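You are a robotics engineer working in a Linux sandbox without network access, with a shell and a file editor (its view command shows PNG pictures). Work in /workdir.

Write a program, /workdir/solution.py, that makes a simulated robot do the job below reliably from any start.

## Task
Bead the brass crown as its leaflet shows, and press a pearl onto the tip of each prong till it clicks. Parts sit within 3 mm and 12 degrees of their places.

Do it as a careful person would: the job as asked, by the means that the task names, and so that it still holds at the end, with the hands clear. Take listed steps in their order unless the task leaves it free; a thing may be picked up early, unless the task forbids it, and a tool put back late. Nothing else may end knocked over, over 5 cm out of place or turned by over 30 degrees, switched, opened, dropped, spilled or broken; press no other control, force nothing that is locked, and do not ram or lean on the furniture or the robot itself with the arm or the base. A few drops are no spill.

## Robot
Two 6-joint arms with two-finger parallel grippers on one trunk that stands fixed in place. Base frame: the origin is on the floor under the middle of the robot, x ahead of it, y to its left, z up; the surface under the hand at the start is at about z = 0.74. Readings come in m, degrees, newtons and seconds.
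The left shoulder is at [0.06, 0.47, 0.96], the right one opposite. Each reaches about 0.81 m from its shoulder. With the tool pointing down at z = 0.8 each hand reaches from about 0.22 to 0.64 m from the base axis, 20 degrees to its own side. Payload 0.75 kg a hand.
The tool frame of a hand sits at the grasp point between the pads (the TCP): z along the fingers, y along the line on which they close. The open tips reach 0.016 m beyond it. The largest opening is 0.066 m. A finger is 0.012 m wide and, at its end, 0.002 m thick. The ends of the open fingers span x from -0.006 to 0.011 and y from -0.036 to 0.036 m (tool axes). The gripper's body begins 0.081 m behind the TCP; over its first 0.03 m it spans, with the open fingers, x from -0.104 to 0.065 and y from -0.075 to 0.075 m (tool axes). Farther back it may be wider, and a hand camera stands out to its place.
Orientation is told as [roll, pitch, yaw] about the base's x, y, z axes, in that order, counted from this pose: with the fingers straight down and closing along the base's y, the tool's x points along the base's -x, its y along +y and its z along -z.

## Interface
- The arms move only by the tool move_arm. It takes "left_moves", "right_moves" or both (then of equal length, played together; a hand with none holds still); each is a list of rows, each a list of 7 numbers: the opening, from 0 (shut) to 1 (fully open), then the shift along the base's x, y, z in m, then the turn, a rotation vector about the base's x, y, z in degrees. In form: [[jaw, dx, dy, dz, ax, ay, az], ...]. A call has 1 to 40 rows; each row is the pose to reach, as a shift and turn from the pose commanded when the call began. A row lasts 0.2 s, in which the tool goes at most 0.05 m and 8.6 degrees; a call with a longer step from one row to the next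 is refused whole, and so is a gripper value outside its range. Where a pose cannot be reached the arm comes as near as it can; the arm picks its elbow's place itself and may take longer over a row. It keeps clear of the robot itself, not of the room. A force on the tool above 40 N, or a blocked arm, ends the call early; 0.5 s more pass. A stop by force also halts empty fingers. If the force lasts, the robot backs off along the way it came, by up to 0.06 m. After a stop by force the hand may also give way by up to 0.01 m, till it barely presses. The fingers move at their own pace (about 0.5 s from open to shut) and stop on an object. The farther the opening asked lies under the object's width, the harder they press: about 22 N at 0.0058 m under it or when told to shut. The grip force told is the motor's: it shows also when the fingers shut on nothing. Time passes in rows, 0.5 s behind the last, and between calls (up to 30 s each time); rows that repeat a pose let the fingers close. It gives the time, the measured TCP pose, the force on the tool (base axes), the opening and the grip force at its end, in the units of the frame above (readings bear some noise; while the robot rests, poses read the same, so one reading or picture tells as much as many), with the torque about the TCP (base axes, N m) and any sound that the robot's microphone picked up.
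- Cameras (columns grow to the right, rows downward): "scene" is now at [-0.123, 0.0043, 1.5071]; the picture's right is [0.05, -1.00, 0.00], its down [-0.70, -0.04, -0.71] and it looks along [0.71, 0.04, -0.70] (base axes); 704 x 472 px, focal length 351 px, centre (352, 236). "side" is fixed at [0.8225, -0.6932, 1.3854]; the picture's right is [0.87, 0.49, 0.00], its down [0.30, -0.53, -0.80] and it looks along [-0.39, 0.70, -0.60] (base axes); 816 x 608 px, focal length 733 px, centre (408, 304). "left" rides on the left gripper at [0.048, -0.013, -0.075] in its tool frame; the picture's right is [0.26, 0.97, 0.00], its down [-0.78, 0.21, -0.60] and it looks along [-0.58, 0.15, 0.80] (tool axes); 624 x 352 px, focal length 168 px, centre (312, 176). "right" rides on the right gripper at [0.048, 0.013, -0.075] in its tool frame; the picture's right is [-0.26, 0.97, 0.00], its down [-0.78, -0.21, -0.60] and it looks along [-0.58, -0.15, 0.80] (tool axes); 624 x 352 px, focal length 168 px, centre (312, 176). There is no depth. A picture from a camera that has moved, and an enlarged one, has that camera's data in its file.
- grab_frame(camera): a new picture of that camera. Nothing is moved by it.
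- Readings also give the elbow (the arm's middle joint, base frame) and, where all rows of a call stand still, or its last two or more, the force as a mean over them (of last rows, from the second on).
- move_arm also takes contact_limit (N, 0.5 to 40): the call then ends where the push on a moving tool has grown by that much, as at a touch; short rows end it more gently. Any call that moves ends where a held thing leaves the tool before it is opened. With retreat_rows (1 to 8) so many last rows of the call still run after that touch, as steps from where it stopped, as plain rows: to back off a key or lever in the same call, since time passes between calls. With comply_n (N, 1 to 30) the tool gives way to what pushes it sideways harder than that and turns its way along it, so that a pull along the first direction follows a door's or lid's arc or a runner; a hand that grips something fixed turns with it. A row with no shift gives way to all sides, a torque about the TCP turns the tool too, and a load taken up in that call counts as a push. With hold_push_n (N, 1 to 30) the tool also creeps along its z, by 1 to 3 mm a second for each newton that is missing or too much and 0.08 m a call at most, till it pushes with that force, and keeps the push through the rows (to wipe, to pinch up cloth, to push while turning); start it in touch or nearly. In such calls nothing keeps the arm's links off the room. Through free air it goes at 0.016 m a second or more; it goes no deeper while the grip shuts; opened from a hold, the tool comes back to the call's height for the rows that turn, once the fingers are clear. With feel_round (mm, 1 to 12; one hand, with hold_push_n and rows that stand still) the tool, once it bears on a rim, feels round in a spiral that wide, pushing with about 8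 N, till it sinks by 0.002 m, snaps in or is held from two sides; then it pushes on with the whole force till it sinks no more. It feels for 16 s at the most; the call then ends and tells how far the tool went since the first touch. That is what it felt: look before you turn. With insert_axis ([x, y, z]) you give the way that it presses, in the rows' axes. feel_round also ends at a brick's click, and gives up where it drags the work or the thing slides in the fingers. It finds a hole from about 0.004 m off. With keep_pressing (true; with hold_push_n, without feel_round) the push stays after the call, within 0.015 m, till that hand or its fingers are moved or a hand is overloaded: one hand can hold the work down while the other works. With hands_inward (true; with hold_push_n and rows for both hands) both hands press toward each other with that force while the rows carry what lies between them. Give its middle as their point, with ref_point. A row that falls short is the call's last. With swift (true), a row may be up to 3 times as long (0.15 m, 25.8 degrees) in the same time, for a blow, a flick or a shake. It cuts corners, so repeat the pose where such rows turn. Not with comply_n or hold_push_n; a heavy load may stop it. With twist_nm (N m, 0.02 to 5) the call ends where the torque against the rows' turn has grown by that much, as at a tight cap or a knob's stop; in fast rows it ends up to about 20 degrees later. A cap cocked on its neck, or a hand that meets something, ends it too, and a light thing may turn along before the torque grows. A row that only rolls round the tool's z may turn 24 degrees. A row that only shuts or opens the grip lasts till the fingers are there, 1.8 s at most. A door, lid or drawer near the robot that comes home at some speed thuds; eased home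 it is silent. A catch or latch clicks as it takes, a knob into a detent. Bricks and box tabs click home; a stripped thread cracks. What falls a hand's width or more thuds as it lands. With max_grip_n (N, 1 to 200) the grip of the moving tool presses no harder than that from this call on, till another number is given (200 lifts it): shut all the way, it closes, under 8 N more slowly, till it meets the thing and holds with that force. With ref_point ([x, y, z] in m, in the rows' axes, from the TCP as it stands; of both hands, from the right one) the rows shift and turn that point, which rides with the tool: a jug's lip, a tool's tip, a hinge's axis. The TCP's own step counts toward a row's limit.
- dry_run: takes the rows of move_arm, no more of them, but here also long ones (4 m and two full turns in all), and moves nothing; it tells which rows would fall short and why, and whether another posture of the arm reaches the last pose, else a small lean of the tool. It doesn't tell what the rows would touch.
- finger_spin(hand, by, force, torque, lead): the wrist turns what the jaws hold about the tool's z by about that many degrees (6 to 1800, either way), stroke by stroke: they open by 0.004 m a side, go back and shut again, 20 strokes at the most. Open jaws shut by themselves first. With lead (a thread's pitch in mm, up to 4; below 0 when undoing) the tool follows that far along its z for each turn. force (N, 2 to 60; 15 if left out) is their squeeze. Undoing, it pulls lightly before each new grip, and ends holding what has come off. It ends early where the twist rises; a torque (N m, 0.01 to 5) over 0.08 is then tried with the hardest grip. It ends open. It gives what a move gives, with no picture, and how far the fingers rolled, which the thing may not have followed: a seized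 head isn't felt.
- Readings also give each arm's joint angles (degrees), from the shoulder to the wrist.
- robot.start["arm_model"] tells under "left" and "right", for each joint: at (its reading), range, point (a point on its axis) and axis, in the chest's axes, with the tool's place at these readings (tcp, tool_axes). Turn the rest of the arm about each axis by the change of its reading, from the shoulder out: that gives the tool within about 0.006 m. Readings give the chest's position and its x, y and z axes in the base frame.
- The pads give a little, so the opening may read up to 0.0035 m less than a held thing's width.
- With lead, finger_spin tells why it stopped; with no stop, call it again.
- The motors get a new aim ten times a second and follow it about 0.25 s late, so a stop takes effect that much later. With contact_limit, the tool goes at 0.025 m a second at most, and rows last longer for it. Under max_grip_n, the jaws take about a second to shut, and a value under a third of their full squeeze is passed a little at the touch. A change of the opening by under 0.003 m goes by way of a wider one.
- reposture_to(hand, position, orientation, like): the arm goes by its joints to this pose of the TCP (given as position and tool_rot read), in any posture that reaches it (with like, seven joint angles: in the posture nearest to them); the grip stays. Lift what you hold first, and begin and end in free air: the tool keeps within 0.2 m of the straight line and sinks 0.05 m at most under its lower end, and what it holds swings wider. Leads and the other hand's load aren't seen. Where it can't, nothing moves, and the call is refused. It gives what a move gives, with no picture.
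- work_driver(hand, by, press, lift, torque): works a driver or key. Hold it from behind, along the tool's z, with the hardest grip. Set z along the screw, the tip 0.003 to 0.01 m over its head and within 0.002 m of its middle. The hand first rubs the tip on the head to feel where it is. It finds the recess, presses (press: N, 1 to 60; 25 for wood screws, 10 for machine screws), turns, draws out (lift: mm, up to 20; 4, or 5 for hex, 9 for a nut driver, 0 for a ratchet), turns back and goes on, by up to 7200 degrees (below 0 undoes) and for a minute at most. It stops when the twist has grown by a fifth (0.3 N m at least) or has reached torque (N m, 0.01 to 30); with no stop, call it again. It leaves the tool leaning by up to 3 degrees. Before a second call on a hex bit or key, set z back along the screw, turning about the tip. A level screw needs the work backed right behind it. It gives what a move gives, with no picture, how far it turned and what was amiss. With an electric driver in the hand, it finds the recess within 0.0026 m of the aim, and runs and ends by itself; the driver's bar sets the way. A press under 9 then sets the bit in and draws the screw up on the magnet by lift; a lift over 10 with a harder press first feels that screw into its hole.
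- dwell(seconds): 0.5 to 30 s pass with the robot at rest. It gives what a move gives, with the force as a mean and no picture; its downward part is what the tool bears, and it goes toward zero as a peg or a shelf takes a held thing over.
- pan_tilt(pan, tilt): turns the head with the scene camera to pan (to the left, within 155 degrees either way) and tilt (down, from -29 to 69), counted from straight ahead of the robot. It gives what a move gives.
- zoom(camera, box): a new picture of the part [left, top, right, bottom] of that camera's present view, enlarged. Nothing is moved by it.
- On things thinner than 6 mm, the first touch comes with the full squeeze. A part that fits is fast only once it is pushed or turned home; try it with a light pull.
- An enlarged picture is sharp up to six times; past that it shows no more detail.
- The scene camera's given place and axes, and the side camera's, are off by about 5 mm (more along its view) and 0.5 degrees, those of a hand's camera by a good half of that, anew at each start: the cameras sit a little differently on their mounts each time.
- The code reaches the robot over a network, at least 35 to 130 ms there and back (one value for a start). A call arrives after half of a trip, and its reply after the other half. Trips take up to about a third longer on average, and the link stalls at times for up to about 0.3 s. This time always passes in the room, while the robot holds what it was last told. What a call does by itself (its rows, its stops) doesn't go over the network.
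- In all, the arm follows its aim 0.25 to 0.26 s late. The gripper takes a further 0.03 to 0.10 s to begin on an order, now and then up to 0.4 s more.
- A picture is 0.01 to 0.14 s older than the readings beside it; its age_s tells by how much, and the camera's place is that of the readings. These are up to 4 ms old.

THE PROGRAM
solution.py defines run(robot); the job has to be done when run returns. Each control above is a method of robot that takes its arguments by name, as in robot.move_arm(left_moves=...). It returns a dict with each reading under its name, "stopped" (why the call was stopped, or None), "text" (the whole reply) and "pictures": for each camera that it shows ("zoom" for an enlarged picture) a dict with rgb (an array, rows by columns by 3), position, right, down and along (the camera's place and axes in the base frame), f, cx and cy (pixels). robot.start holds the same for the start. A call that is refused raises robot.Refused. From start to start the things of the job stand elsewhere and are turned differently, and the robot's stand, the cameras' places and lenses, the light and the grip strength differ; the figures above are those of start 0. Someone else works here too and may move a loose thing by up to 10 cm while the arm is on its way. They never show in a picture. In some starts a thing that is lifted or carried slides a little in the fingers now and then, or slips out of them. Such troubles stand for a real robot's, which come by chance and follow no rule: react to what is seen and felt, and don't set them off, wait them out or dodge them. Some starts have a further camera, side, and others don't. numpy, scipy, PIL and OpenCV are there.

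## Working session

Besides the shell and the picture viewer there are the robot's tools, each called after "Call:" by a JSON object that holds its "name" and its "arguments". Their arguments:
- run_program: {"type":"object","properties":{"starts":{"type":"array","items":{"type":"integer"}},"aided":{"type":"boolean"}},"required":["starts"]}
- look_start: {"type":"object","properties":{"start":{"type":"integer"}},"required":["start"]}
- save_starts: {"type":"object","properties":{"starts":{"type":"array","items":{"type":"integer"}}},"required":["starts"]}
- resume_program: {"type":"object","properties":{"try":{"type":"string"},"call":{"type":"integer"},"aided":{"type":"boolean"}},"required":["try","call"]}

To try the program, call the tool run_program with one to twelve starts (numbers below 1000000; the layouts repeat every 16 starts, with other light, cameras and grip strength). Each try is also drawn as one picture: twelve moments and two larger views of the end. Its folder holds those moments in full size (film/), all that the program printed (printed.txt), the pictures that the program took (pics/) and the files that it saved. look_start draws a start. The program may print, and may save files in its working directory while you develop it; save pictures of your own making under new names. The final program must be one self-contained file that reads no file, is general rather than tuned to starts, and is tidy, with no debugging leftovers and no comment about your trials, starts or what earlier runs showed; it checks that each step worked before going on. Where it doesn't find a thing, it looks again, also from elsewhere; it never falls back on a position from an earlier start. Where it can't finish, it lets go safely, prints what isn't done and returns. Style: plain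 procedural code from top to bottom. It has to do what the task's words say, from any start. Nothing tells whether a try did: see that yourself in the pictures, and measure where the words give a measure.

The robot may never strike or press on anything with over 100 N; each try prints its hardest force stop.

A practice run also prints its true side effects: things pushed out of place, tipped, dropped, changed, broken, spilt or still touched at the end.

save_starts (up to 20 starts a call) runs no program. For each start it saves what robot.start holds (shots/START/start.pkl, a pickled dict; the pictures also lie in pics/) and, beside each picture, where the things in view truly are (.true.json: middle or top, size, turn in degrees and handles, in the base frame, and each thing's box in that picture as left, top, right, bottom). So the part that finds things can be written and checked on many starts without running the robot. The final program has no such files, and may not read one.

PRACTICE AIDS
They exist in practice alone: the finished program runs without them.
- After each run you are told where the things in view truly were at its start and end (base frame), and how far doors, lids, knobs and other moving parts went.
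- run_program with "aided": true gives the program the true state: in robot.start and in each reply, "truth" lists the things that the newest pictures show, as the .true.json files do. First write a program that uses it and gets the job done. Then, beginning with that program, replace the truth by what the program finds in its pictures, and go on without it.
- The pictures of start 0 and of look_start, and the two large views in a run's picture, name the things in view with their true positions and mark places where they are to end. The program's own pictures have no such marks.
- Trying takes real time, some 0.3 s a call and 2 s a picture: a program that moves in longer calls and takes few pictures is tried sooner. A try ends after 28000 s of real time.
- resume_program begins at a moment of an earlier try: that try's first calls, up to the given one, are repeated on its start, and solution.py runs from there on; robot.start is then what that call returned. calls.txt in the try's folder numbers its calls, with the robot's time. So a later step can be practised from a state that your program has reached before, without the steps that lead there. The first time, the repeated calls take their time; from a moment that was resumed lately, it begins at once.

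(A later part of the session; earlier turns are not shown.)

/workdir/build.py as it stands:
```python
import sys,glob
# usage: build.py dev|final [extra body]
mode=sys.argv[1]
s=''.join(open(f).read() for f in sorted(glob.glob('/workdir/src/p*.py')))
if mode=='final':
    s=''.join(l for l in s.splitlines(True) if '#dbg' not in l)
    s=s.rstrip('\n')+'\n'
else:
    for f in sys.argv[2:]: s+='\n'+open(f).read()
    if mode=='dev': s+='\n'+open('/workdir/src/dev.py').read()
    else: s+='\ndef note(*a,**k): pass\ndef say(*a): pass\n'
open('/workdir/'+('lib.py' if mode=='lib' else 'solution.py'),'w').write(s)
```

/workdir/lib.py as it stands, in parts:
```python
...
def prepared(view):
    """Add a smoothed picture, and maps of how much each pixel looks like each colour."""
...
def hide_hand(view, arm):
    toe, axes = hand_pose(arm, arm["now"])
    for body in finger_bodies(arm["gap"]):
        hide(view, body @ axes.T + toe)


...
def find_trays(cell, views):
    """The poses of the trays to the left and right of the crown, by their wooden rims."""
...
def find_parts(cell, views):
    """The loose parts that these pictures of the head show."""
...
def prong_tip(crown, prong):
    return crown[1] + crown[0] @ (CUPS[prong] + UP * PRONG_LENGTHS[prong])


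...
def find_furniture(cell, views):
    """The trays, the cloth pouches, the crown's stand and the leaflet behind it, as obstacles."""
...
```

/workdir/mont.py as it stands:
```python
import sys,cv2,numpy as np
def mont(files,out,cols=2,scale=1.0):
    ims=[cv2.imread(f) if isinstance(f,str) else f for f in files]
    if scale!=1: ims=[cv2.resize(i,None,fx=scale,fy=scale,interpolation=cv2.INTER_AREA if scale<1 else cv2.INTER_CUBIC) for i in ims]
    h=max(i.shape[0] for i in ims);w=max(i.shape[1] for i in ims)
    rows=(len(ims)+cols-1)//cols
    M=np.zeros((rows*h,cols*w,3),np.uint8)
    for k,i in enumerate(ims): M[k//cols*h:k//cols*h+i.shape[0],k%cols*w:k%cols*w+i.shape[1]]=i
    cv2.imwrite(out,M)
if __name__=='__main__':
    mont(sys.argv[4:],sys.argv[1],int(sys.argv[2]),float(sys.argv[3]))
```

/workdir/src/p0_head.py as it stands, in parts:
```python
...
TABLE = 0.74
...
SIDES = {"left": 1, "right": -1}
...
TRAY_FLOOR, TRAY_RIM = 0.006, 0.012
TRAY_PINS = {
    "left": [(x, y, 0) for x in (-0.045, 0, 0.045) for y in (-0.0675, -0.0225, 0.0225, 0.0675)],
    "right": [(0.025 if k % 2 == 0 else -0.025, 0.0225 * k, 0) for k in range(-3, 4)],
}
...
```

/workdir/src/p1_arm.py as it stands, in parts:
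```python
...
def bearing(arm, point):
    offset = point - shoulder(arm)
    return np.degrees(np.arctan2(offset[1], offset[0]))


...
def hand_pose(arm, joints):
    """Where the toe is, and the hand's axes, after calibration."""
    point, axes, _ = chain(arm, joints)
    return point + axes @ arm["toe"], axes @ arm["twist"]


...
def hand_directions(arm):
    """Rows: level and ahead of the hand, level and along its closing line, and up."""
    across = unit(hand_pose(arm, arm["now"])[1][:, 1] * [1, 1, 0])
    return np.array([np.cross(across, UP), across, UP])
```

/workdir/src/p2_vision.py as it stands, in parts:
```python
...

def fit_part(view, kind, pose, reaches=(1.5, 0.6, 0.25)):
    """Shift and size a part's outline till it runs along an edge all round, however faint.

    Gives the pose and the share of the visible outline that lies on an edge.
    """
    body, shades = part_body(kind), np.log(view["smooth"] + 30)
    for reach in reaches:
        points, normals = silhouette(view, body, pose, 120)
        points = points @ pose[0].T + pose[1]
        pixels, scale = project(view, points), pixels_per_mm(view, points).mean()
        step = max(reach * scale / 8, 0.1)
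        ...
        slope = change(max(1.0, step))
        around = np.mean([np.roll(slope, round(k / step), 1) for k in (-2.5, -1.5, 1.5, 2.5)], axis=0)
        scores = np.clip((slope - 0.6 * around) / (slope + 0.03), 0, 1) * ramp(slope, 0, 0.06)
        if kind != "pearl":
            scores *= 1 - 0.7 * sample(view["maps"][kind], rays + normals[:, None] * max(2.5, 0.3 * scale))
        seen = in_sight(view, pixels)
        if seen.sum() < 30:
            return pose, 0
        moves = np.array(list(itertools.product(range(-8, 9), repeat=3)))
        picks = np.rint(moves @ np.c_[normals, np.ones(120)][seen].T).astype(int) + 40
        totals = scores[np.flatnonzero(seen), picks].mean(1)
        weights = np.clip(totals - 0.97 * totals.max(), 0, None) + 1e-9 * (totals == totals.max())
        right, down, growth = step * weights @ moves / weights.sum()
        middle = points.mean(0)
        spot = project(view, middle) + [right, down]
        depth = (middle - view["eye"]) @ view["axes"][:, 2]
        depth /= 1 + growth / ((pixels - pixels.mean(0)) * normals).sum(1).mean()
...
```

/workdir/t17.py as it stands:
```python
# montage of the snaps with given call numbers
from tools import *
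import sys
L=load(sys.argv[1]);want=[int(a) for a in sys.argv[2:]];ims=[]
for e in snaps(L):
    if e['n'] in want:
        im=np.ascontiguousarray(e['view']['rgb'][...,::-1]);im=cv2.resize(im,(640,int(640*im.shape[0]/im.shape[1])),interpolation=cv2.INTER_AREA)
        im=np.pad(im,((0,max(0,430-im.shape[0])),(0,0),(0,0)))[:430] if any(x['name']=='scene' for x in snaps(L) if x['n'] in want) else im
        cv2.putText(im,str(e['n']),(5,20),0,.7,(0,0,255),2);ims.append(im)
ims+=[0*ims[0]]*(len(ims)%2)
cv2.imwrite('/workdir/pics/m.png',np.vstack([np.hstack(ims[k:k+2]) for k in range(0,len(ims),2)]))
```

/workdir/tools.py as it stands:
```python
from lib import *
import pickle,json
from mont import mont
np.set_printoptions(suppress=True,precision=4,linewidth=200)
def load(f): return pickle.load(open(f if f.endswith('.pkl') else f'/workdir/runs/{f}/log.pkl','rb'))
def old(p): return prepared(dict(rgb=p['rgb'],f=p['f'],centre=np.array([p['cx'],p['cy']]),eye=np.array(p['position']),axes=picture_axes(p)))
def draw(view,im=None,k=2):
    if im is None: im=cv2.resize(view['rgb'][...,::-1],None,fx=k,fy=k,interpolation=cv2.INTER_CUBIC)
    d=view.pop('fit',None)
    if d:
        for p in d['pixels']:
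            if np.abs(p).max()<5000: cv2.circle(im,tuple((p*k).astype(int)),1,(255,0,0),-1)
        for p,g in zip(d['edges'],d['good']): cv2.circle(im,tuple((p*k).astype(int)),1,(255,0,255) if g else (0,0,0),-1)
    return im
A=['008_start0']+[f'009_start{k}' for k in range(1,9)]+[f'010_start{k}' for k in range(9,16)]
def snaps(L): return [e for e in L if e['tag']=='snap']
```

View /workdir/pics/m2.png

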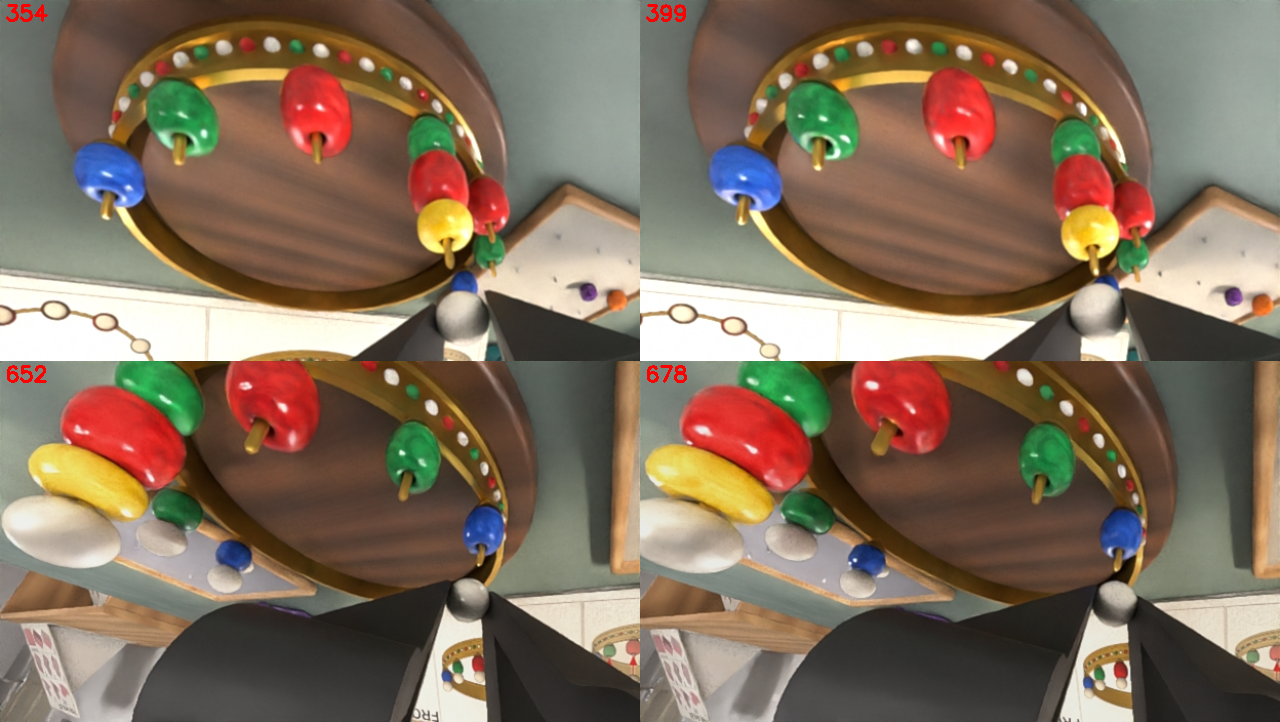

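View /workdir/pics/m.png

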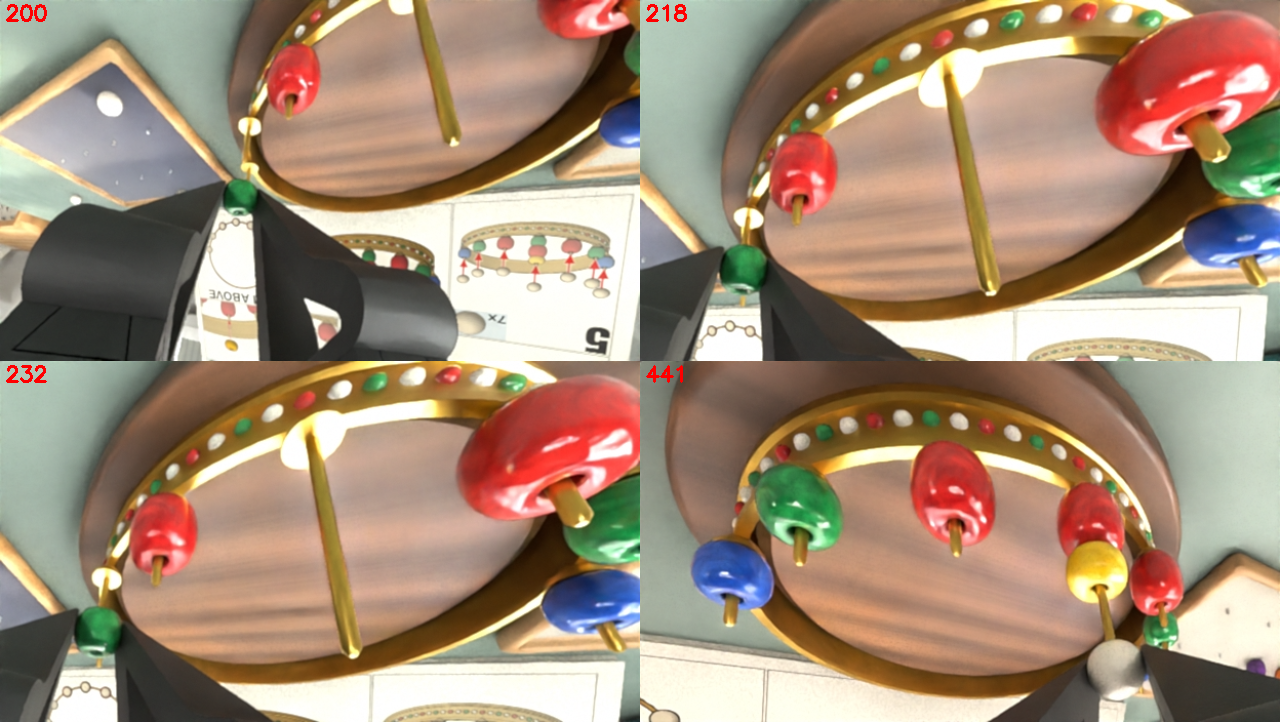

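```bash
cd /workdir && cat > t20.py <<'E'
from tools import *
import sys
for r in sys.argv[1:]:
    L=load(r);row=[];P=None
    for e in L+[dict(tag='plan',plan={},hand='')]:
        if e['tag']=='plan':
            if row: print(r[-7:],n0,hand[0],P['prong'],'h%+d'%(P['leave']['heading']-bearing(s['arm'] or dict(side=SIDES[hand]),P['leave']['foot'])),' | '.join(row[:5]))
            P=e['plan'];row=[];hand=e['hand'];last=None
        if e['tag']=='snap': s=e
        if e['tag']=='crownfit' and P and s['name']!='scene':
            if not row: n0=s['n']
            t='z%.1f %d %.2f'%(s['view']['f']/s['arm']['optics']['f'],e['seen'],e['share'] if e['pose'] is not None else 0)
            if e['pose'] is not None:
                tip=prong_tip(e['pose'],P['prong'])
                if last is not None: t+=' %s'%(hand_directions(s['arm'])@(tip-last)*1000).round(1)
                last=tip
            row.append(t)
E
python3 t20.py 014_start0 014_start12 014_start14 | cut -c1-190; python3 - <<'E'
from tools import *
L=load('014_start3')
for e in L:
    if e['tag']=='call' and e['n'] in(441,): print(e['r']['text'][:600],list(e['r']))
for r in (12,14):
  L=load('014_start%d'%r);C=[e for e in L if e['tag']=='call' and e['name']=='move_arm']
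  for a,b in zip(C,C[1:]):
    if b['r'].get('heard'):
        h=list(b['kw'])[0][:-6];print(b['n'],np.round(1000*(np.array(b['r'][h+'_position'])-a['r'][h+'_position']),1),a['r'][h+'_force'],b['r'][h+'_force'])
print([l for l in b['r']['text'].split('\n')][:3])
E
```

```text
_start0 29 l 3 h+8 z2.3 454 0.79 | z2.4 443 0.74 [-0.2  0.1 -0.1] | z2.5 425 0.78 [ 0.1 -0.  -0.1]
_start0 54 l 1 h+0 z2.8 434 0.79 | z3.0 436 0.72 [-0.3 -0.2 -0.1] | z3.3 384 0.72 [-0.9  0.4 -0.1]
_start0 76 l 0 h-8 z2.3 391 0.82 | z2.4 398 0.79 [-0.2  0.1 -0.3] | z2.6 403 0.74 [-0.  -0.5  0.5]
_start0 103 l 2 h+0 z3.0 341 0.81 | z3.2 320 0.76 [ 0.  -0.2 -0.3] | z3.3 297 0.75 [0.8 0.5 0.3]
_start0 122 r 4 h+0 z2.9 324 0.82 | z3.0 332 0.86 [-0. -0.  0.] | z3.1 324 0.79 [ 1.6  0.2 -0.4] | z3.1 329 0.78 [-0.3 -0.1  0.2] | z3.2 320 0.78 [ 0.2 -0.   0. ]
_start0 149 r 6 h+8 z1.9 301 0.81 | z2.0 305 0.79 [-0.6 -0.1  0.1] | z2.1 285 0.78 [ 0.1  0.4 -0.2]
_start0 192 r 5 h+0 z2.5 268 0.84 | z2.7 264 0.81 [0.2 0.1 0.1] | z3.0 266 0.78 [ 0.3 -0.   0.1]
_start0 257 r 3 h+0 z2.3 497 0.00
_start0 279 l 3 h+0 z2.0 486 0.00
_start0 311 r 3 h+0 z2.3 510 0.00
_start0 333 r 3 h+0 z2.3 497 0.00
start12 32 l 0 h+0 z1.9 439 0.85 | z1.9 439 0.84 [-0.  -0.1 -0.4] | z2.1 438 0.77 [-0.4  0.1  0.1]
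start12 56 l 3 h+8 z2.2 388 0.86 | z2.4 384 0.86 [ 0.4 -0.3 -0.3] | z2.4 376 0.89 [-0.   0.6  0.2] | z2.4 381 0.87 [-0.2 -0.3 -0.3] | z2.4 370 0.78 [ 1.8 -0.4  0.2]
start12 92 l 1 h+0 z2.8 402 0.73 | z2.8 392 0.77 [-0.6 -0.2 -1.1] | z3.1 359 0.72 [-0.1  0.3 -0. ]
start12 117 l 2 h+0 z2.9 302 0.84 | z3.1 272 0.84 [-0.4  0.5 -0.9] | z3.2 250 0.83 [0.6 0.1 0.5]
start12 143 l 4 h-15 z1.2 177 0.69 | z1.2 137 0.69 [-0.8 -0.3  0.5] | z1.1 130 0.66 [ 0.3  0.2 -0.5] | z1.2 146 0.62 [0.1 0.  0.8] | z1.2 128 0.65 [ 1.2  0.1 -0.7]
start12 187 r 6 h+8 z2.0 313 0.73 | z1.9 310 0.79 [0.6 0.4 1. ] | z1.7 280 0.78 [-0.4 -0.8 -0.4] | z1.6 236 0.74 [-3.9  0.6 -0.3] | z1.7 276 0.74 [-0.3  0.3  0.1]
start12 284 r 5 h+0 z2.6 309 0.80 | z2.5 267 0.79 [ 0.2 -0.5  0.3] | z2.6 279 0.82 [-0.2  0.2 -0. ] | z2.5 280 0.81 [ 0.2 -0.2 -0.2] | z2.8 282 0.71 [-0.6  0.   0. ]
start12 325 l 3 h+0 z2.1 203 0.86 | z2.1 215 0.89 [ 0.1 -0.2 -1. ] | z2.1 217 0.88 [-0.1 -0.1 -0.2] | z2.1 214 0.91 [0.7 0.  0.1] | z2.3 215 0.90 [-0.  -0.2  0.1]
start12 366 l 3 h+0 z2.0 217 0.82 | z2.0 219 0.87 [ 0.4 -0.  -0.6] | z2.1 214 0.89 [ 0.1 -0.   0.5]
start12 388 r 3 h+0 z2.3 233 0.86 | z2.3 229 0.84 [ 0.3  0.1 -0.2] | z2.5 232 0.87 [ 0.5 -0.3 -0.2]
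start12 410 r 4 h+0 z2.9 235 0.87 | z3.2 237 0.84 [-0.4 -0.5 -0.3] | z3.3 232 0.81 [-0.3  0.   0.4]
start12 429 r 5 h+0 z2.5 224 0.80 | z2.6 238 0.82 [-0.2 -0.2  0.4] | z2.8 230 0.73 [-1.1 -0.  -0.7]
start12 450 r 1 h+0 z1.2 94 0.00
start12 473 r 1 h+8 z1.0 90 0.00
start12 494 l 0 h+0 z2.2 211 0.87 | z2.2 223 0.82 [ 0.6 -0.2  0.1] | z2.4 222 0.75 [ 0.  -0.2  0.3]
start12 516 l 1 h+0 z3.0 216 0.80 | z3.1 211 0.85 [ 0.1 -0.2 -0.2] | z3.4 211 0.85 [-0.6 -0.1  0.3]
start12 536 l 2 h+0 z2.9 221 0.89 | z3.1 209 0.89 [-0.2  0.3 -0.4] | z3.1 217 0.82 [ 0.1 -0.1  0.3]
start12 558 r 6 h+16 z2.1 206 0.85 | z2.2 210 0.81 [-0.2 -0.4  0.1] | z2.3 203 0.83 [-1.2  0.1 -0.4]
start14 31 l 2 h+0 z2.8 410 0.78 | z3.0 393 0.75 [-0.1  0.1  0. ] | z3.0 387 0.72 [1.9 0.  0. ] | z3.0 386 0.78 [-0.2  0.1  0. ] | z3.1 365 0.72 [ 0.1 -0.  -0. ]
start14 57 l 0 h-8 z1.8 396 0.82 | z1.8 388 0.83 [-0.1 -0.4 -0.5] | z2.0 405 0.84 [-0.2 -0.2 -0. ]
start14 88 l 3 h+16 z2.3 380 0.86 | z2.4 368 0.83 [-0.2  0.1 -0.2] | z2.5 364 0.88 [-0.  -0.1 -0.5]
start14 116 l 1 h+0 z2.6 375 0.73 | z2.5 369 0.78 [-0.4 -0.3 -0.1] | z2.5 369 0.76 [-0.3  0.4 -0. ] | z2.5 366 0.79 [ 0.3 -0.3 -0. ] | z2.5 360 0.79 [ 0.2 -0.2  0.1]
start14 154 l 5 h+0 z1.0 158 0.69 | z1.0 137 0.69 [-0.  -1.2  0.2] | z1.0 179 0.65 [-0.2 -0.3  0.8] | z1.0 135 0.69 [ 0.1  0.  -0. ]
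start14 188 l 4 h-24 z1.1 139 0.73 | z1.3 131 0.79 [2.  1.1 1.3] | z1.2 117 0.78 [-0.  -0.4 -0. ] | z1.3 121 0.88 [-0.9 -0.7  0.1]
start14 230 r 6 h+8 z2.1 301 0.82 | z2.4 276 0.84 [ 0.3  0.1 -0. ] | z2.4 278 0.74 [-0.4 -0.2 -0.3] | z2.6 290 0.79 [-1.4  0.2 -0. ]
start14 275 r 3 h+0 z2.2 251 0.86 | z2.0 258 0.84 [0.8 0.1 0.1] | z2.0 260 0.88 [ 0.7 -0.  -0. ] | z2.0 260 0.77 [-1.1 -0.1  0.3] | z2.2 255 0.81 [ 0.  -0.  -0.2]
start14 313 l 3 h+0 z2.1 221 0.87 | z2.2 220 0.88 [ 0.4 -0.4 -0.1] | z2.4 211 0.92 [-0.5  0.1 -0.1] | z2.3 217 0.92 [-0.  -0.4 -0.3] | z2.4 209 0.91 [-0.2  0.3  0. ]
start14 354 r 3 h+0 z2.1 225 0.72 | z1.8 228 0.83 [ 1.1 -0.2 -0.2] | z1.7 160 0.85 [-0.2 -0.2  0.3] | z1.5 109 0.83 [-1.2 -0.3  0.4] | z1.3 94 0.00
start14 399 r 3 h+0 z2.2 220 0.82 | z2.1 229 0.84 [ 1.   0.4 -0.4] | z2.1 228 0.79 [-0.7 -0.1  0.5] | z2.2 227 0.82 [ 0.8  0.1 -0.5] | z2.2 230 0.78 [-0.6 -0.   0.2]
start14 528 r 3 h+0 z2.1 224 0.81 | z2.0 228 0.79 [ 0.3 -0.2 -0.3] | z1.9 235 0.84 [-0.4 -0.   0.2] | z1.9 232 0.73 [ 0.1 -0.   0.2] | z1.8 219 0.78 [-0.   0.  -0.2]
start14 589 r 4 h+0 z3.0 229 0.83 | z3.1 249 0.79 [ 0.  -0.1  0.4] | z3.2 245 0.80 [ 0.9 -0.5 -0.2]
start14 610 r 5 h+0 z3.0 251 0.82 | z3.2 240 0.80 [ 0.1 -0.4  0.2] | z3.4 228 0.75 [ 0.1  0.  -0. ]
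start14 629 r 6 h+8 z2.5 226 0.80 | z2.4 225 0.82 [ 0.  -0.5  0.2] | z2.6 239 0.76 [ 0.3  0.1 -0.3]
start14 652 l 0 h+0 z1.6 149 0.87
start14 678 l 0 h+0 z1.6 142 0.91 | z1.4 119 0.90 [ 0.3 -0.5  0.5] | z1.9 211 0.86 [ 0.1 -0.4  0.3] | z1.6 155 0.88 [-0.8 -0.2  0. ] | z1.7 187 0.85 [ 0.5 -0.3 -0.2]
start14 792 l 0 h+0 z1.6 140 0.92 | z1.2 99 0.90 [-0.5 -1.   0.3] | z1.4 145 0.90 [ 0.9  0.3 -0.8]
start14 829 l 0 h+0 z1.6 157 0.87 | z1.6 144 0.91 [-0.1 -0.8  0.3] | z1.7 166 0.90 [-0.5  0.2  0.2] | z1.4 121 0.93 [ 0.5 -0.6 -0.2] | z1.3 99 0.92 [-0.1  0.2 -0.5]
start14 881 l 0 h+0 z1.7 156 0.90
2.22 times; it has an f, cx and cy of its own ['stopped', 'text', '2.22 times; it has an f, cx and cy of its own', 'truth', 'pictures']
398 [-0.2  0.1 -1.1] [-0.1, -0.7, 5.8] [-7.9, -8.0, 7.3]
418 [-0.4 -0.3 -1.3] [0.9, 3.1, 4.3] [-3.8, -2.2, 7.1]
439 [-0.5  0.  -1.9] [1.8, 1.4, 5.4] [-3.9, -2.2, 3.4]
503 [-0.3  0.1 -0.9] [0.2, -0.8, 5.4] [-6.5, 5.1, 6.4]
524 [-0.2  0.  -1.8] [2.0, -2.2, 4.8] [-7.0, 8.8, 5.7]
544 [ 0.2 -0.2 -1.2] [-0.3, 1.2, 4.7] [-7.1, 8.1, 5.4]
568 [-0.1  0.1 -2.7] [2.7, 1.1, 4.3] [3.2, 2.0, 5.3]
577 [-0.1 -0.2 -2.2] [0.7, -0.2, 3.5] [-9.0, -10.4, 3.4]
599 [ 0.   0.3 -0.9] [-2.3, -3.0, 6.1] [-8.8, -11.1, 6.7]
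617 [ 0.   0.3 -1.1] [1.7, 2.6, 5.0] [-9.2, -9.3, 6.1]
637 [ 0.7 -0.1 -1.6] [-0.3, -0.4, 5.0] [-10.9, -9.0, 5.5]
['time: 1430.0', 'left_position: [0.3077, 0.4619, 0.9653]', 'left_tool_rot: [1.3, -5.7, -4.9]']
```

```bash
cd /workdir && cat > t21.py <<'E'
from tools import *
import sys
for r in sys.argv[1:]:
    L=load(r);S=None
    for i,e in enumerate(L):
        if e['tag']=='survey': S=e
        if e['tag']=='plan': P=e['plan'];hand=e['hand']
        if e['tag']=='snap': s=e
        if e['tag']=='say' and e['text'].split()[1]=='gap':
            f=P['part']['foot'];d=min(np.linalg.norm((np.array(TRAY_PINS[n])@a.T+m-f)[:,:2],axis=1).min() for n,(a,m) in S['trays'].items())
            pl=[x for x in L[:i] if x['tag']=='play'][-1];nx=next(x for x in L[i:] if x['tag']=='play');c=next(x for x in L[i:] if x['tag']=='call')
            arm=dict(s['arm'],now=pl['now']);D=hand_directions(arm);tp=lambda q:hand_pose(arm,q)[0]
            T=min([t for t in c['r']['truth'] if t['name'].split()[0]==P['part']['kind']],key=lambda t:np.linalg.norm(np.array(t['centre'])-tp(nx['now'])),default=dict(tilt=None))
            if d<.03 or len(sys.argv)==2: print(r[-7:],c['n'],hand[0],P['part']['kind'],(f*1000).round(),'pin %.1f'%(d*1000),'close',(D@(tp(pl['now'])-tp(pl['before'][0]))*1000).round(1),'lift',(D@(tp(nx['now'])-tp(pl['now']))*1000).round(1),'tilt',T['tilt'],(nx['now']-pl['now']).round(2))
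E
python3 t21.py 014_start0 014_start12 014_start14 014_start3; echo;python3 t21.py 014_start12
```

```text
_start0 214 l red [577. 159. 746.] pin 4.8 close [-0.3 -1.   0.2] lift [-2.1 -0.1 10.2] tilt 4 [ 0.13 -1.42  0.07  3.1   1.81 -3.21]
start12 323 l red [525. 273. 746.] pin 21.0 close [ 0.1 -0.2  0.1] lift [-0.6 -2.6 11. ] tilt 1 [ 0.09 -1.54  0.14 -1.63  1.41  2.19]
start14 186 l red [518. 332. 746.] pin 8.6 close [ 0.1 -0.2  0.1] lift [-1.   1.3 13.8] tilt 0 [-0.13 -2.5   0.5   6.28  0.99 -6.22]
start14 352 r pearl [ 595. -223.  746.] pin 24.9 close [ 0.6  1.5 -0. ] lift [-0.2  1.2 14.6] tilt 3 [ 0.14 -1.99  0.33  2.01  1.66 -1.79]
_start3 310 l blue [639. 243. 746.] pin 20.5 close [-0.2  0.2 -0.1] lift [-0.7  0.5 14.6] tilt 0 [-0.04 -2.02  0.69  3.39  0.52 -3.6 ]

start12 30 l blue [581. 368. 740.] pin 114.4 close [ 0.3 -0.5  0.4] lift [-1.6  0.2 14.7] tilt 0 [-0.12 -2.51  0.5   6.49  2.29 -6.51]
start12 54 l green [693. 268. 740.] pin 68.0 close [0.3 0.1 0.3] lift [-0.9  0.2 14.4] tilt 0 [ 0.02 -1.75  0.19  0.1   2.   -0.01]
start12 90 l green [427.  91. 740.] pin 110.6 close [-0.   0.1 -0.1] lift [-1.3  0.8 14.7] tilt 1 [-0.34 -2.44  0.6   1.19  2.01 -1.11]
start12 115 l red [434.  18. 740.] pin 143.1 close [0.9 0.5 0.8] lift [-1.6 -0.  13.2] tilt 0 [ 0.13 -1.99  0.57  5.21  1.6  -5.19]
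start12 141 l red [416. -88. 740.] pin 188.3 close [-0.4  0.1 -0.3] lift [-1.  -3.1 13. ] tilt 2 [ 0.17 -1.75  0.44  3.1   1.56 -3.1 ]
start12 170 l blue [632. 346. 740.] pin 93.3 close [-0.  -0.4  0.1] lift [-1.8  0.  13. ] tilt 1 [ 0.01 -1.7   0.07  0.41  2.19 -0.39]
start12 185 r blue [450. 105. 740.] pin 85.2 close [1.1 0.1 2.3] lift [-0.8  0.9 12.7] tilt 1 [ 0.01 -1.44  0.06  0.51  1.89 -0.39]
start12 265 l green [489. 228. 740.] pin 49.9 close [0.7 0.2 0.4] lift [-1.9  0.1 12.5] tilt 0 [ 0.14 -1.91  0.08  4.2   1.71 -4.49]
start12 282 r green [450. 105. 740.] pin 85.2 close [-0.5 -0.2 -0.2] lift [-0.4  0.2 13.8] tilt 0 [ 0.02 -1.68  0.53 -0.01  1.22 -0.01]
start12 323 l red [525. 273. 746.] pin 21.0 close [ 0.1 -0.2  0.1] lift [-0.6 -2.6 11. ] tilt 1 [ 0.09 -1.54  0.14 -1.63  1.41  2.19]
start12 364 l yellow [369. 281. 740.] pin 170.0 close [-0.3 -0.6  0.1] lift [-0.8  0.4 14.6] tilt 0 [ 0.05 -3.97  0.44  1.01  3.8  -0.81]
start12 386 r pearl [ 579. -460.  740.] pin 107.0 close [-0.  -0.1  0. ] lift [-0.4 -0.7 15. ] tilt 1 [-0.15 -2.41  0.39 -1.02  2.1   0.88]
start12 408 r pearl [ 692. -291.  740.] pin 95.8 close [-0.6  0.1 -0.2] lift [-0.4  0.2 15.6] tilt 1 [ 0.03 -1.89  0.26 -0.01  1.87 -0.01]
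start12 427 r pearl [ 441. -266.  740.] pin 105.8 close [0.  0.4 0. ] lift [-1.3  0.  13.4] tilt 1 [ 0.01 -2.89  0.47 -0.19  2.7   0.11]
start12 448 r pearl [ 434. -224.  740.] pin 113.1 close [-0.  -0.3  0. ] lift [-1.  -0.5 15.3] tilt 1 [-0.11 -3.09  0.44 -0.28  2.89 -0.09]
start12 471 r pearl [ 516. -327.  746.] pin 32.9 close [-0.2  0.4 -0.1] lift [-0.5 -2.2 13.3] tilt 0 [-0.22 -2.45  0.2   8.39  1.4  -8.81]
start12 492 l pearl [456. 106. 740.] pin 79.4 close [0.3 0.9 0.1] lift [-0.7  0.3 14.6] tilt 4 [-0.35 -2.32  0.53  3.32  1.97 -3.68]
start12 514 l pearl [456.  37. 740.] pin 114.2 close [-0.1 -0.3 -0.3] lift [-1.5 -0.5 14.1] tilt 0 [ 0.16 -2.09  0.58  3.6   1.69 -3.6 ]
start12 534 l pearl [411. -23. 740.] pin 188.7 close [-0.4  1.1 -0.2] lift [-0.8 -1.1 14.4] tilt 1 [ 0.07 -2.01  0.54  4.2   1.41 -4.1 ]
start12 556 r pearl [ 623. -365.  746.] pin 39.7 close [ 1.  -0.3  0.6] lift [-1.2 -0.4 13.6] tilt 0 [-0.05 -1.89  0.24  4.01  1.21 -4.3 ]
```

```bash
cd /workdir && cat > t22.py <<'E'
from tools import *
import sys
D=pickle.load(open('tiles.pkl','rb'));out=[]
for d in D[int(sys.argv[1])::2]:
    V=[prepared(dict(v)) for v in d['views']];cell=dict(crown=(np.eye(3),d['crown']),stand=d['crown'],stacks=[[] for _ in range(7)],busy=None)
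    cell['trays']=find_trays(cell,V);cell['furniture']=find_furniture(cell,V);cell['parts']=P=find_parts(cell,V);s='';out.append((d['r'],cell))
    for p in P:
        for n,(a,m) in cell['trays'].items():
            loc=(p['foot']-m)@a;q=loc-np.array(TRAY_PINS[n]);k=np.linalg.norm(q[:,:2],axis=1).argmin()
            if p['foot'][2]==TABLE+TRAY_FLOOR and np.linalg.norm(q[k,:2])<.012: s+=' %s%s'%(p['kind'][:3],(q[k,:2]*1000).round().astype(int))
    print(d['r'],s,flush=True)
pickle.dump(out,open('cells%s.pkl'%sys.argv[1],'wb'))
E
export OMP_NUM_THREADS=1 OPENBLAS_NUM_THREADS=1; python3 t22.py 0 > a.txt & python3 t22.py 1 > b.txt; wait; cat a.txt b.txt
```

```text
008_start0 
009_start2  pea[  0 -11] pea[ -1 -10] pur[0 1] ora[1 2]
009_start4  ora[2 1] pur[1 0]
009_start6  pur[1 0] red[  3 -11] ora[1 0]
009_start8  pur[-1  0] red[ -3 -10] ora[-1  0]
010_start10  pur[0 1] ora[2 1]
010_start12  pur[0 0]
010_start14  red[-8 -3] pur[0 0] ora[1 0]
009_start1  pur[1 1] ora[1 1]
009_start3  pur[0 1] ora[2 1]
009_start5  ora[1 0]
009_start7  pur[0 0] red[10 -2] ora[1 0]
010_start9  ora[2 0]
010_start11  gre[ 9 -3] pur[1 0] ora[1 0]
010_start13  pur[0 0] gre[ -1 -11]
010_start15  gre[0 0] pur[1 1] gre[6 7] ora[2 1]
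```

```bash
cd /workdir && cat > t23.py <<'E'
from tools import *
C=pickle.load(open('cells0.pkl','rb'))+pickle.load(open('cells1.pkl','rb'))
for r,cell in C:
    s=''
    for p in cell['parts']:
        for n,(a,m) in cell['trays'].items():
            loc=(p['foot']-m)@a;q=loc-np.array(TRAY_PINS[n]);k=np.linalg.norm(q[:,:2],axis=1).argmin()
            if np.linalg.norm(q[k,:2])<.0075: s+=' %s%s@%s'%(p['kind'][:3],(q[k,:2]*1000).round().astype(int),(np.array(TRAY_PINS[n][k][:2])*1000).round().astype(int))
    print(r,s)
E
python3 t23.py; python3 t17.py 014_start0 246 248 250 326; python3 - <<'E'
from tools import *
L=load('014_start0')
S=[e for e in L if e['tag']=='survey'][0]
a,m=S['trays']['left'];print(a[:2,:2],m)
for p in S['parts']:
    if p['foot'][1]>0.05 and p['foot'][0]>.5: print(p['kind'],((p['foot']-m)@a*1000).round(1))
E
```

```text
008_start0  red[1 4]@[  0 -22] pur[1 0]@[ 0 22] ora[1 0]@[ 0 68]
009_start2  pur[0 1]@[ 0 22] ora[1 2]@[ 0 68]
009_start4  ora[2 1]@[ 0 68] pur[1 0]@[ 0 22]
009_start6  pur[1 0]@[ 0 22] ora[1 0]@[ 0 68]
009_start8  pur[-1  0]@[ 0 22] ora[-1  0]@[ 0 68]
010_start10  pur[0 1]@[ 0 22] ora[2 1]@[ 0 68]
010_start12  ora[1 1]@[ 0 68] pur[0 0]@[ 0 22]
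010_start14  pur[0 0]@[ 0 22] ora[1 0]@[ 0 68]
009_start1  pur[1 1]@[ 0 22] ora[1 1]@[ 0 68]
009_start3  pur[0 1]@[ 0 22] ora[2 1]@[ 0 68]
009_start5  pur[1 0]@[ 0 22] red[-1 -4]@[-45  68] ora[1 0]@[ 0 68]
009_start7  pur[0 0]@[ 0 22] ora[1 0]@[ 0 68]
010_start9  pur[1 0]@[ 0 22] ora[2 0]@[ 0 68]
010_start11  pur[1 0]@[ 0 22] ora[1 0]@[ 0 68]
010_start13  pur[0 0]@[ 0 22] ora[1 0]@[ 0 68]
010_start15  gre[0 0]@[45 68] pur[1 1]@[ 0 22] ora[2 1]@[ 0 68]
[[ 0.9996  0.0297]
 [-0.0297  0.9996]] [0.576  0.1774 0.74  ]
red [  1.8 -18.1   6. ]
orange [ 1.4 67.5  6. ]
purple [ 1.1 22.7  6. ]
green [ 17.3 169.1   0. ]
green [ 76.5 154.9   0. ]
```

View /workdir/pics/m.png

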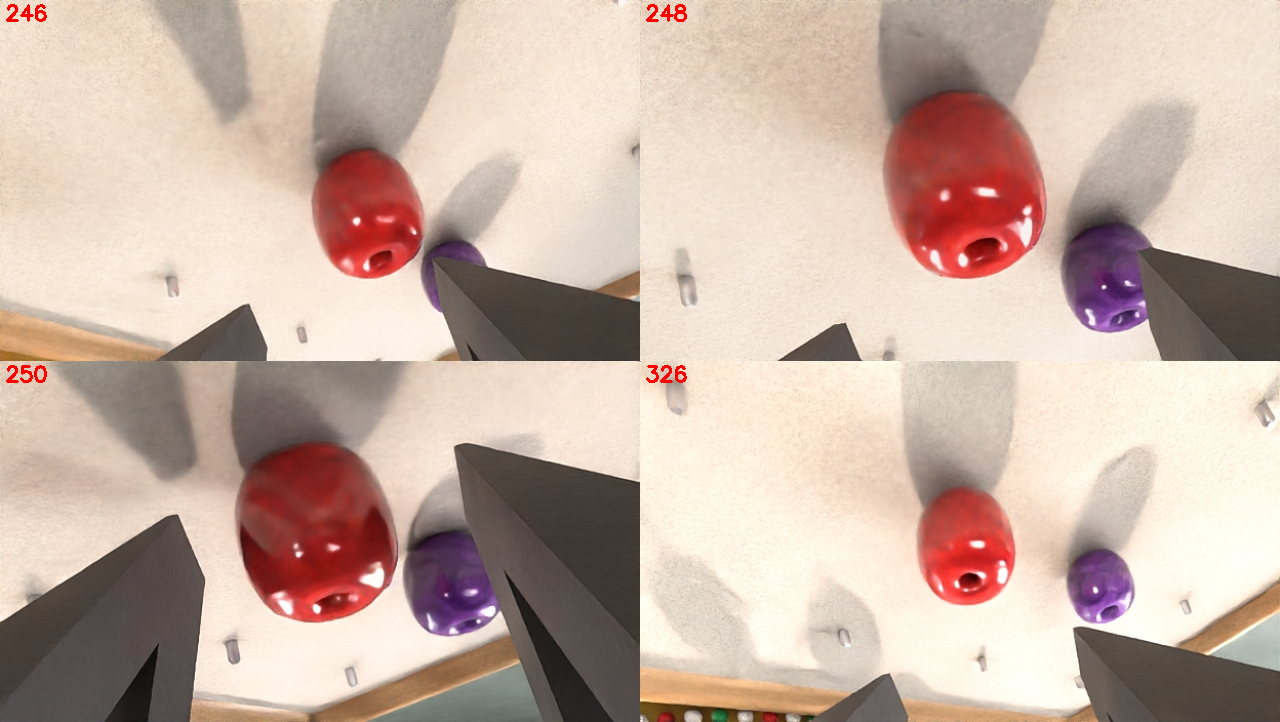

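```bash
cd /workdir && python3 - <<'E'
def sub(f,a,b):
    s=open(f).read(); assert s.count(a)==1,(f,a,s.count(a)); open(f,'w').write(s.replace(a,b))
sub('src/p2_vision.py','''def fit_part(view, kind, pose, reaches=(1.5, 0.6, 0.25)):
    """Shift and size a part's outline till it runs along an edge all round, however faint.
''','''def fit_part(view, kind, pose, reaches=(1.5, 0.6, 0.25), sizes=range(-8, 9)):
    """Shift and size a part's outline till it runs along an edge all round, however faint.
''')
sub('src/p2_vision.py','itertools.product(range(-8, 9), repeat=3)','itertools.product(range(-8, 9), range(-8, 9), sizes)')
E
python3 build.py lib; cat > t24.py <<'E'
# fixed-depth tracking of the held part in the crown views
from tools import *
import sys
for r in sys.argv[1:]:
    L=load(r);row=[]
    for i,e in enumerate(L+[dict(tag='plan',plan={},hand='')]):
        if e['tag']=='plan':
            if row: print(r[-7:],n0,'%-6s'%kind,' | '.join(row[:6]))
            P=e['plan'];held=None;row=[]
        if e['tag']=='snap': s=e
        if e['tag']=='play': now=e['now']
        if e['tag']=='say' and e['text'].split()[1]=='gap':
            toe,ax=hand_pose(s['arm'],now);held=ax.T@(loc['foot']-toe)*[1,0,1];kind=loc['kind']
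        if e['tag']=='locate':
            loc=e
            if held is not None and len(row)<6 and 'prong' in P:
                if not row: n0=s['n']
                v=prepared(dict(s['view']));toe,ax=hand_pose(s['arm'],s['arm']['now']);f=toe+ax@held
                out=''
                for hid in (0,1):
                    if hid: hide_hand(v,s['arm'])
                    p,sh=fit_part(v,kind,(np.eye(3),f),(3,1,.3),(0,));d=ax.T@(p[1]-f)*1000
                    out+=' %4.1f %4.1f %.2f'%(d[0],d[1],sh)
                row.append(out)
E
python3 t24.py 014_start12 014_start14 | cut -c1-175
```

```text
start12 32 blue    -0.4  0.1 0.54 -0.4  0.3 0.58 |  -0.4 -0.0 0.60 -0.5  0.1 0.58 |  -0.5 -0.1 0.68 -0.5 -0.2 0.73
start12 56 green   -0.3 -0.1 0.56 -0.3 -0.1 0.58 |  -0.4 -0.0 0.51 -0.4  0.1 0.54 |  -0.5 -0.1 0.47 -0.6 -0.0 0.43 |  -0.5 -0.2 0.52 -0.5 -0.2 0.47 |  -0.4 -0.2 0.48 -0.5 -0.3
start12 92 green   -0.8  0.0 0.64 -0.8  0.1 0.71 |  -0.7  0.6 0.59 -0.7  0.6 0.70 |  -0.7  0.5 0.52 -0.7  0.7 0.60
start12 117 red     -1.1 -0.3 0.49 -1.1 -0.1 0.67 |  -1.0  0.1 0.47 -1.0  0.2 0.58 |  -1.0  0.2 0.56 -1.0  0.2 0.71
start12 143 red      0.1 -0.2 0.56  0.1  0.0 0.61 |   0.2  0.0 0.54  0.3  0.4 0.66 |   0.3  0.2 0.53  0.4  0.6 0.65 |   0.4  0.1 0.55  0.3  0.6 0.64 |   0.3  0.1 0.65  0.3  0.
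start12 187 blue    -1.9  0.0 0.53 -1.9 -0.3 0.56 |  -1.7  0.5 0.51 -1.9  0.0 0.54 |  -1.4  0.1 0.53 -1.4  0.3 0.55 |  -1.6 -0.3 0.49 -1.4 -0.7 0.48 |  -1.9 -0.1 0.49 -2.0 -0.
start12 284 green    0.1  0.1 0.53  0.1 -0.2 0.57 |   0.4 -0.2 0.50  0.4 -0.3 0.53 |   0.2 -0.0 0.51  0.1 -0.1 0.49 |   0.3 -0.0 0.58  0.3 -0.1 0.54 |   0.1  0.1 0.58  0.1  0.
start12 325 red     -0.2 -0.2 0.54 -0.2 -0.1 0.62 |  -0.1 -0.1 0.52 -0.1  0.1 0.63 |  -0.2 -0.1 0.49 -0.0  0.1 0.48 |   0.8 -0.2 0.52  0.8 -0.2 0.55 |   0.7 -0.3 0.49  0.7 -0.
start12 366 yellow  -0.3 -0.0 0.56 -0.3  0.0 0.57 |  -0.2  0.0 0.54 -0.3  0.1 0.53 |  -0.3  0.0 0.61 -0.3  0.1 0.66
start12 388 pearl   -0.0 -0.0 0.53 -0.1 -0.2 0.55 |   0.1  0.1 0.56  0.0  0.0 0.54 |  -0.1  0.1 0.59 -0.1  0.1 0.59
start12 410 pearl    0.1  0.1 0.55  0.1  0.1 0.47 |  -0.1 -0.0 0.57 -0.2 -0.1 0.59 |   0.0  0.1 0.56 -0.0  0.1 0.55
start12 429 pearl   -0.4  0.0 0.55 -0.4  0.0 0.48 |  -0.5  0.0 0.59 -0.5 -0.1 0.66 |  -0.5 -0.1 0.62 -0.5 -0.1 0.62
start12 450 pearl   -0.5  0.3 0.52 -0.6  0.3 0.62
start12 473 pearl   -0.6  0.2 0.51 -0.6  0.4 0.67
start12 494 pearl   -1.1  0.6 0.51 -1.3 -0.1 0.56 |  -0.9  0.5 0.52 -1.3 -0.2 0.45 |  -0.9  0.5 0.49 -1.5  0.1 0.45
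start12 516 pearl   -0.2 -0.0 0.68 -0.2  0.1 0.71 |  -0.2 -0.1 0.59 -0.3  0.0 0.61 |  -0.1 -0.0 0.62 -0.2  0.0 0.64
start12 536 pearl    0.1 -0.0 0.72  0.1  0.0 0.78 |   0.1  0.1 0.68  0.1  0.1 0.74 |   0.1 -0.1 0.66  0.1 -0.0 0.68
start12 558 pearl   -0.9  0.2 0.53 -0.9  0.1 0.49 |  -0.9  0.2 0.58 -0.9  0.2 0.61 |  -0.9  0.1 0.56 -0.9  0.2 0.59
start14 31 red     -0.1 -0.3 0.58 -0.1 -0.3 0.72 |  -0.0 -0.1 0.51 -0.0 -0.1 0.59 |   0.0 -0.2 0.54  0.0 -0.2 0.60 |  -0.0 -0.3 0.54 -0.0 -0.3 0.60 |  -0.1 -0.2 0.52 -0.1 -0.2
start14 57 blue    -0.3  0.1 0.61 -0.3  0.2 0.71 |  -0.2  0.2 0.62 -0.2  0.4 0.70 |  -0.4  0.1 0.58 -0.4 -0.1 0.63
start14 88 green    0.3  0.0 0.53  0.3  0.1 0.56 |   0.2  0.1 0.54  0.2  0.2 0.50 |   0.3  0.1 0.49  0.3  0.2 0.54
start14 116 green    0.0 -0.1 0.53  0.0  0.0 0.55 |   0.4  0.0 0.50  0.4  0.2 0.53 |   0.2  0.2 0.51  0.1  0.3 0.55 |   0.5  0.0 0.56  0.5  0.1 0.52 |   0.1  0.1 0.47  0.1 -0.
start14 154 green   -0.2  0.2 0.59 -0.1 -0.7 0.58 |  -0.4  0.1 0.55 -0.4 -0.0 0.58 |  -0.4  0.2 0.58 -0.4  0.2 0.54 |  -0.4 -0.0 0.55 -0.2 -1.1 0.50
start14 188 red     -0.5  0.1 0.43 -0.4  0.7 0.52 |  -0.8 -0.6 0.48 -0.7 -0.2 0.57 |  -0.7 -0.6 0.46 -0.7 -0.3 0.54 |  -0.8 -0.6 0.49 -0.7 -0.1 0.61
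start14 230 blue    -0.0 -0.1 0.59 -0.0 -0.3 0.67 |  -0.2 -0.1 0.56 -0.2 -0.0 0.62 |  -0.1 -0.2 0.58 -0.1 -0.3 0.59 |  -0.4 -0.2 0.57 -0.4 -0.1 0.64
start14 275 red      0.4  0.2 0.54  0.4  0.1 0.57 |   0.4  0.3 0.54  0.4  0.4 0.55 |   0.4  0.3 0.56  0.4  0.4 0.60 |   0.4  0.4 0.55  0.4  0.5 0.58 |   0.5  0.2 0.54  0.5  0.
start14 313 yellow  -0.7 -0.0 0.48 -0.8 -0.1 0.48 |  -0.8  0.2 0.50 -0.9  0.1 0.50 |  -0.9  0.2 0.56 -0.9  0.2 0.57 |  -0.6  0.2 0.52 -0.6  0.1 0.51 |  -0.8  0.3 0.55 -0.8  0.
start14 354 pearl   -1.3 -0.1 0.56 -1.3 -0.1 0.53 |  -1.2 -0.1 0.51 -0.9  1.7 0.47 |  -1.2  0.1 0.50 -1.3  0.4 0.52 |  -1.3 -0.1 0.52 -1.3 -0.2 0.54 |  -1.3  0.1 0.49 -1.4  0.
start14 399 pearl   -0.8  0.0 0.53 -0.7 -0.2 0.49 |  -0.8  0.1 0.53 -0.8  0.1 0.53 |  -0.7 -0.1 0.58 -0.7 -0.1 0.57 |  -0.7 -0.1 0.51 -0.7  0.0 0.49 |  -0.8 -0.0 0.50  0.2  0.
start14 528 pearl   -0.0  0.1 0.54 -0.0 -0.0 0.47 |   0.1  0.0 0.53  0.2 -0.2 0.47 |   0.0  0.0 0.49 -0.0  0.1 0.46 |   0.1  0.1 0.48  0.1  0.3 0.41 |  -0.0  0.2 0.55 -0.1  0.
start14 589 pearl   -0.1 -0.0 0.58 -0.0 -0.1 0.62 |  -0.1  0.2 0.63 -0.1  0.2 0.68 |  -0.1  0.2 0.60 -0.1  0.2 0.65
start14 610 pearl   -1.0  0.0 0.63 -1.0  0.1 0.66 |  -1.0  0.3 0.64 -1.0  0.3 0.67 |  -1.1  0.4 0.63 -1.0  0.4 0.64
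start14 629 pearl   -0.4  0.2 0.57 -0.4  0.2 0.61 |  -0.3  0.2 0.56 -0.3  0.2 0.54 |  -0.5  0.2 0.63 -0.5  0.2 0.68
start14 652 pearl   -0.8 -0.1 0.73 -0.8  0.0 0.77 |  -0.8 -0.2 0.59 -0.9  0.1 0.64
start14 678 pearl   -0.7 -0.2 0.62 -0.7 -0.0 0.73 |  -0.4 -0.3 0.60  0.2 -1.6 0.58 |  -0.6 -0.3 0.68 -0.6 -0.2 0.73 |  -0.4 -0.2 0.53 -0.5  0.1 0.51 |  -0.6 -0.3 0.60 -0.6 -0.
start14 792 pearl   -0.3 -0.0 0.61 -0.3  0.0 0.67 |   0.1  0.0 0.59  0.1  0.2 0.67 |  -0.1  0.5 0.55 -0.1  0.7 0.58 |   0.2 -0.2 0.65  0.2 -0.3 0.72
start14 829 pearl   -0.5 -0.1 0.60 -0.5  0.1 0.64 |  -0.3 -0.0 0.63 -0.3  0.1 0.71 |  -0.5 -0.1 0.51 -0.6 -0.1 0.55 |  -0.2 -0.0 0.62 -0.2  0.2 0.70 |  -0.1  0.3 0.58 -0.1  0.
start14 881 pearl   -1.2 -0.2 0.63 -1.2  0.0 0.72 |  -1.0 -0.0 0.55 -1.1  0.3 0.64
start14 907 pearl   -0.7 -0.0 0.61 -0.8  0.2 0.59
```

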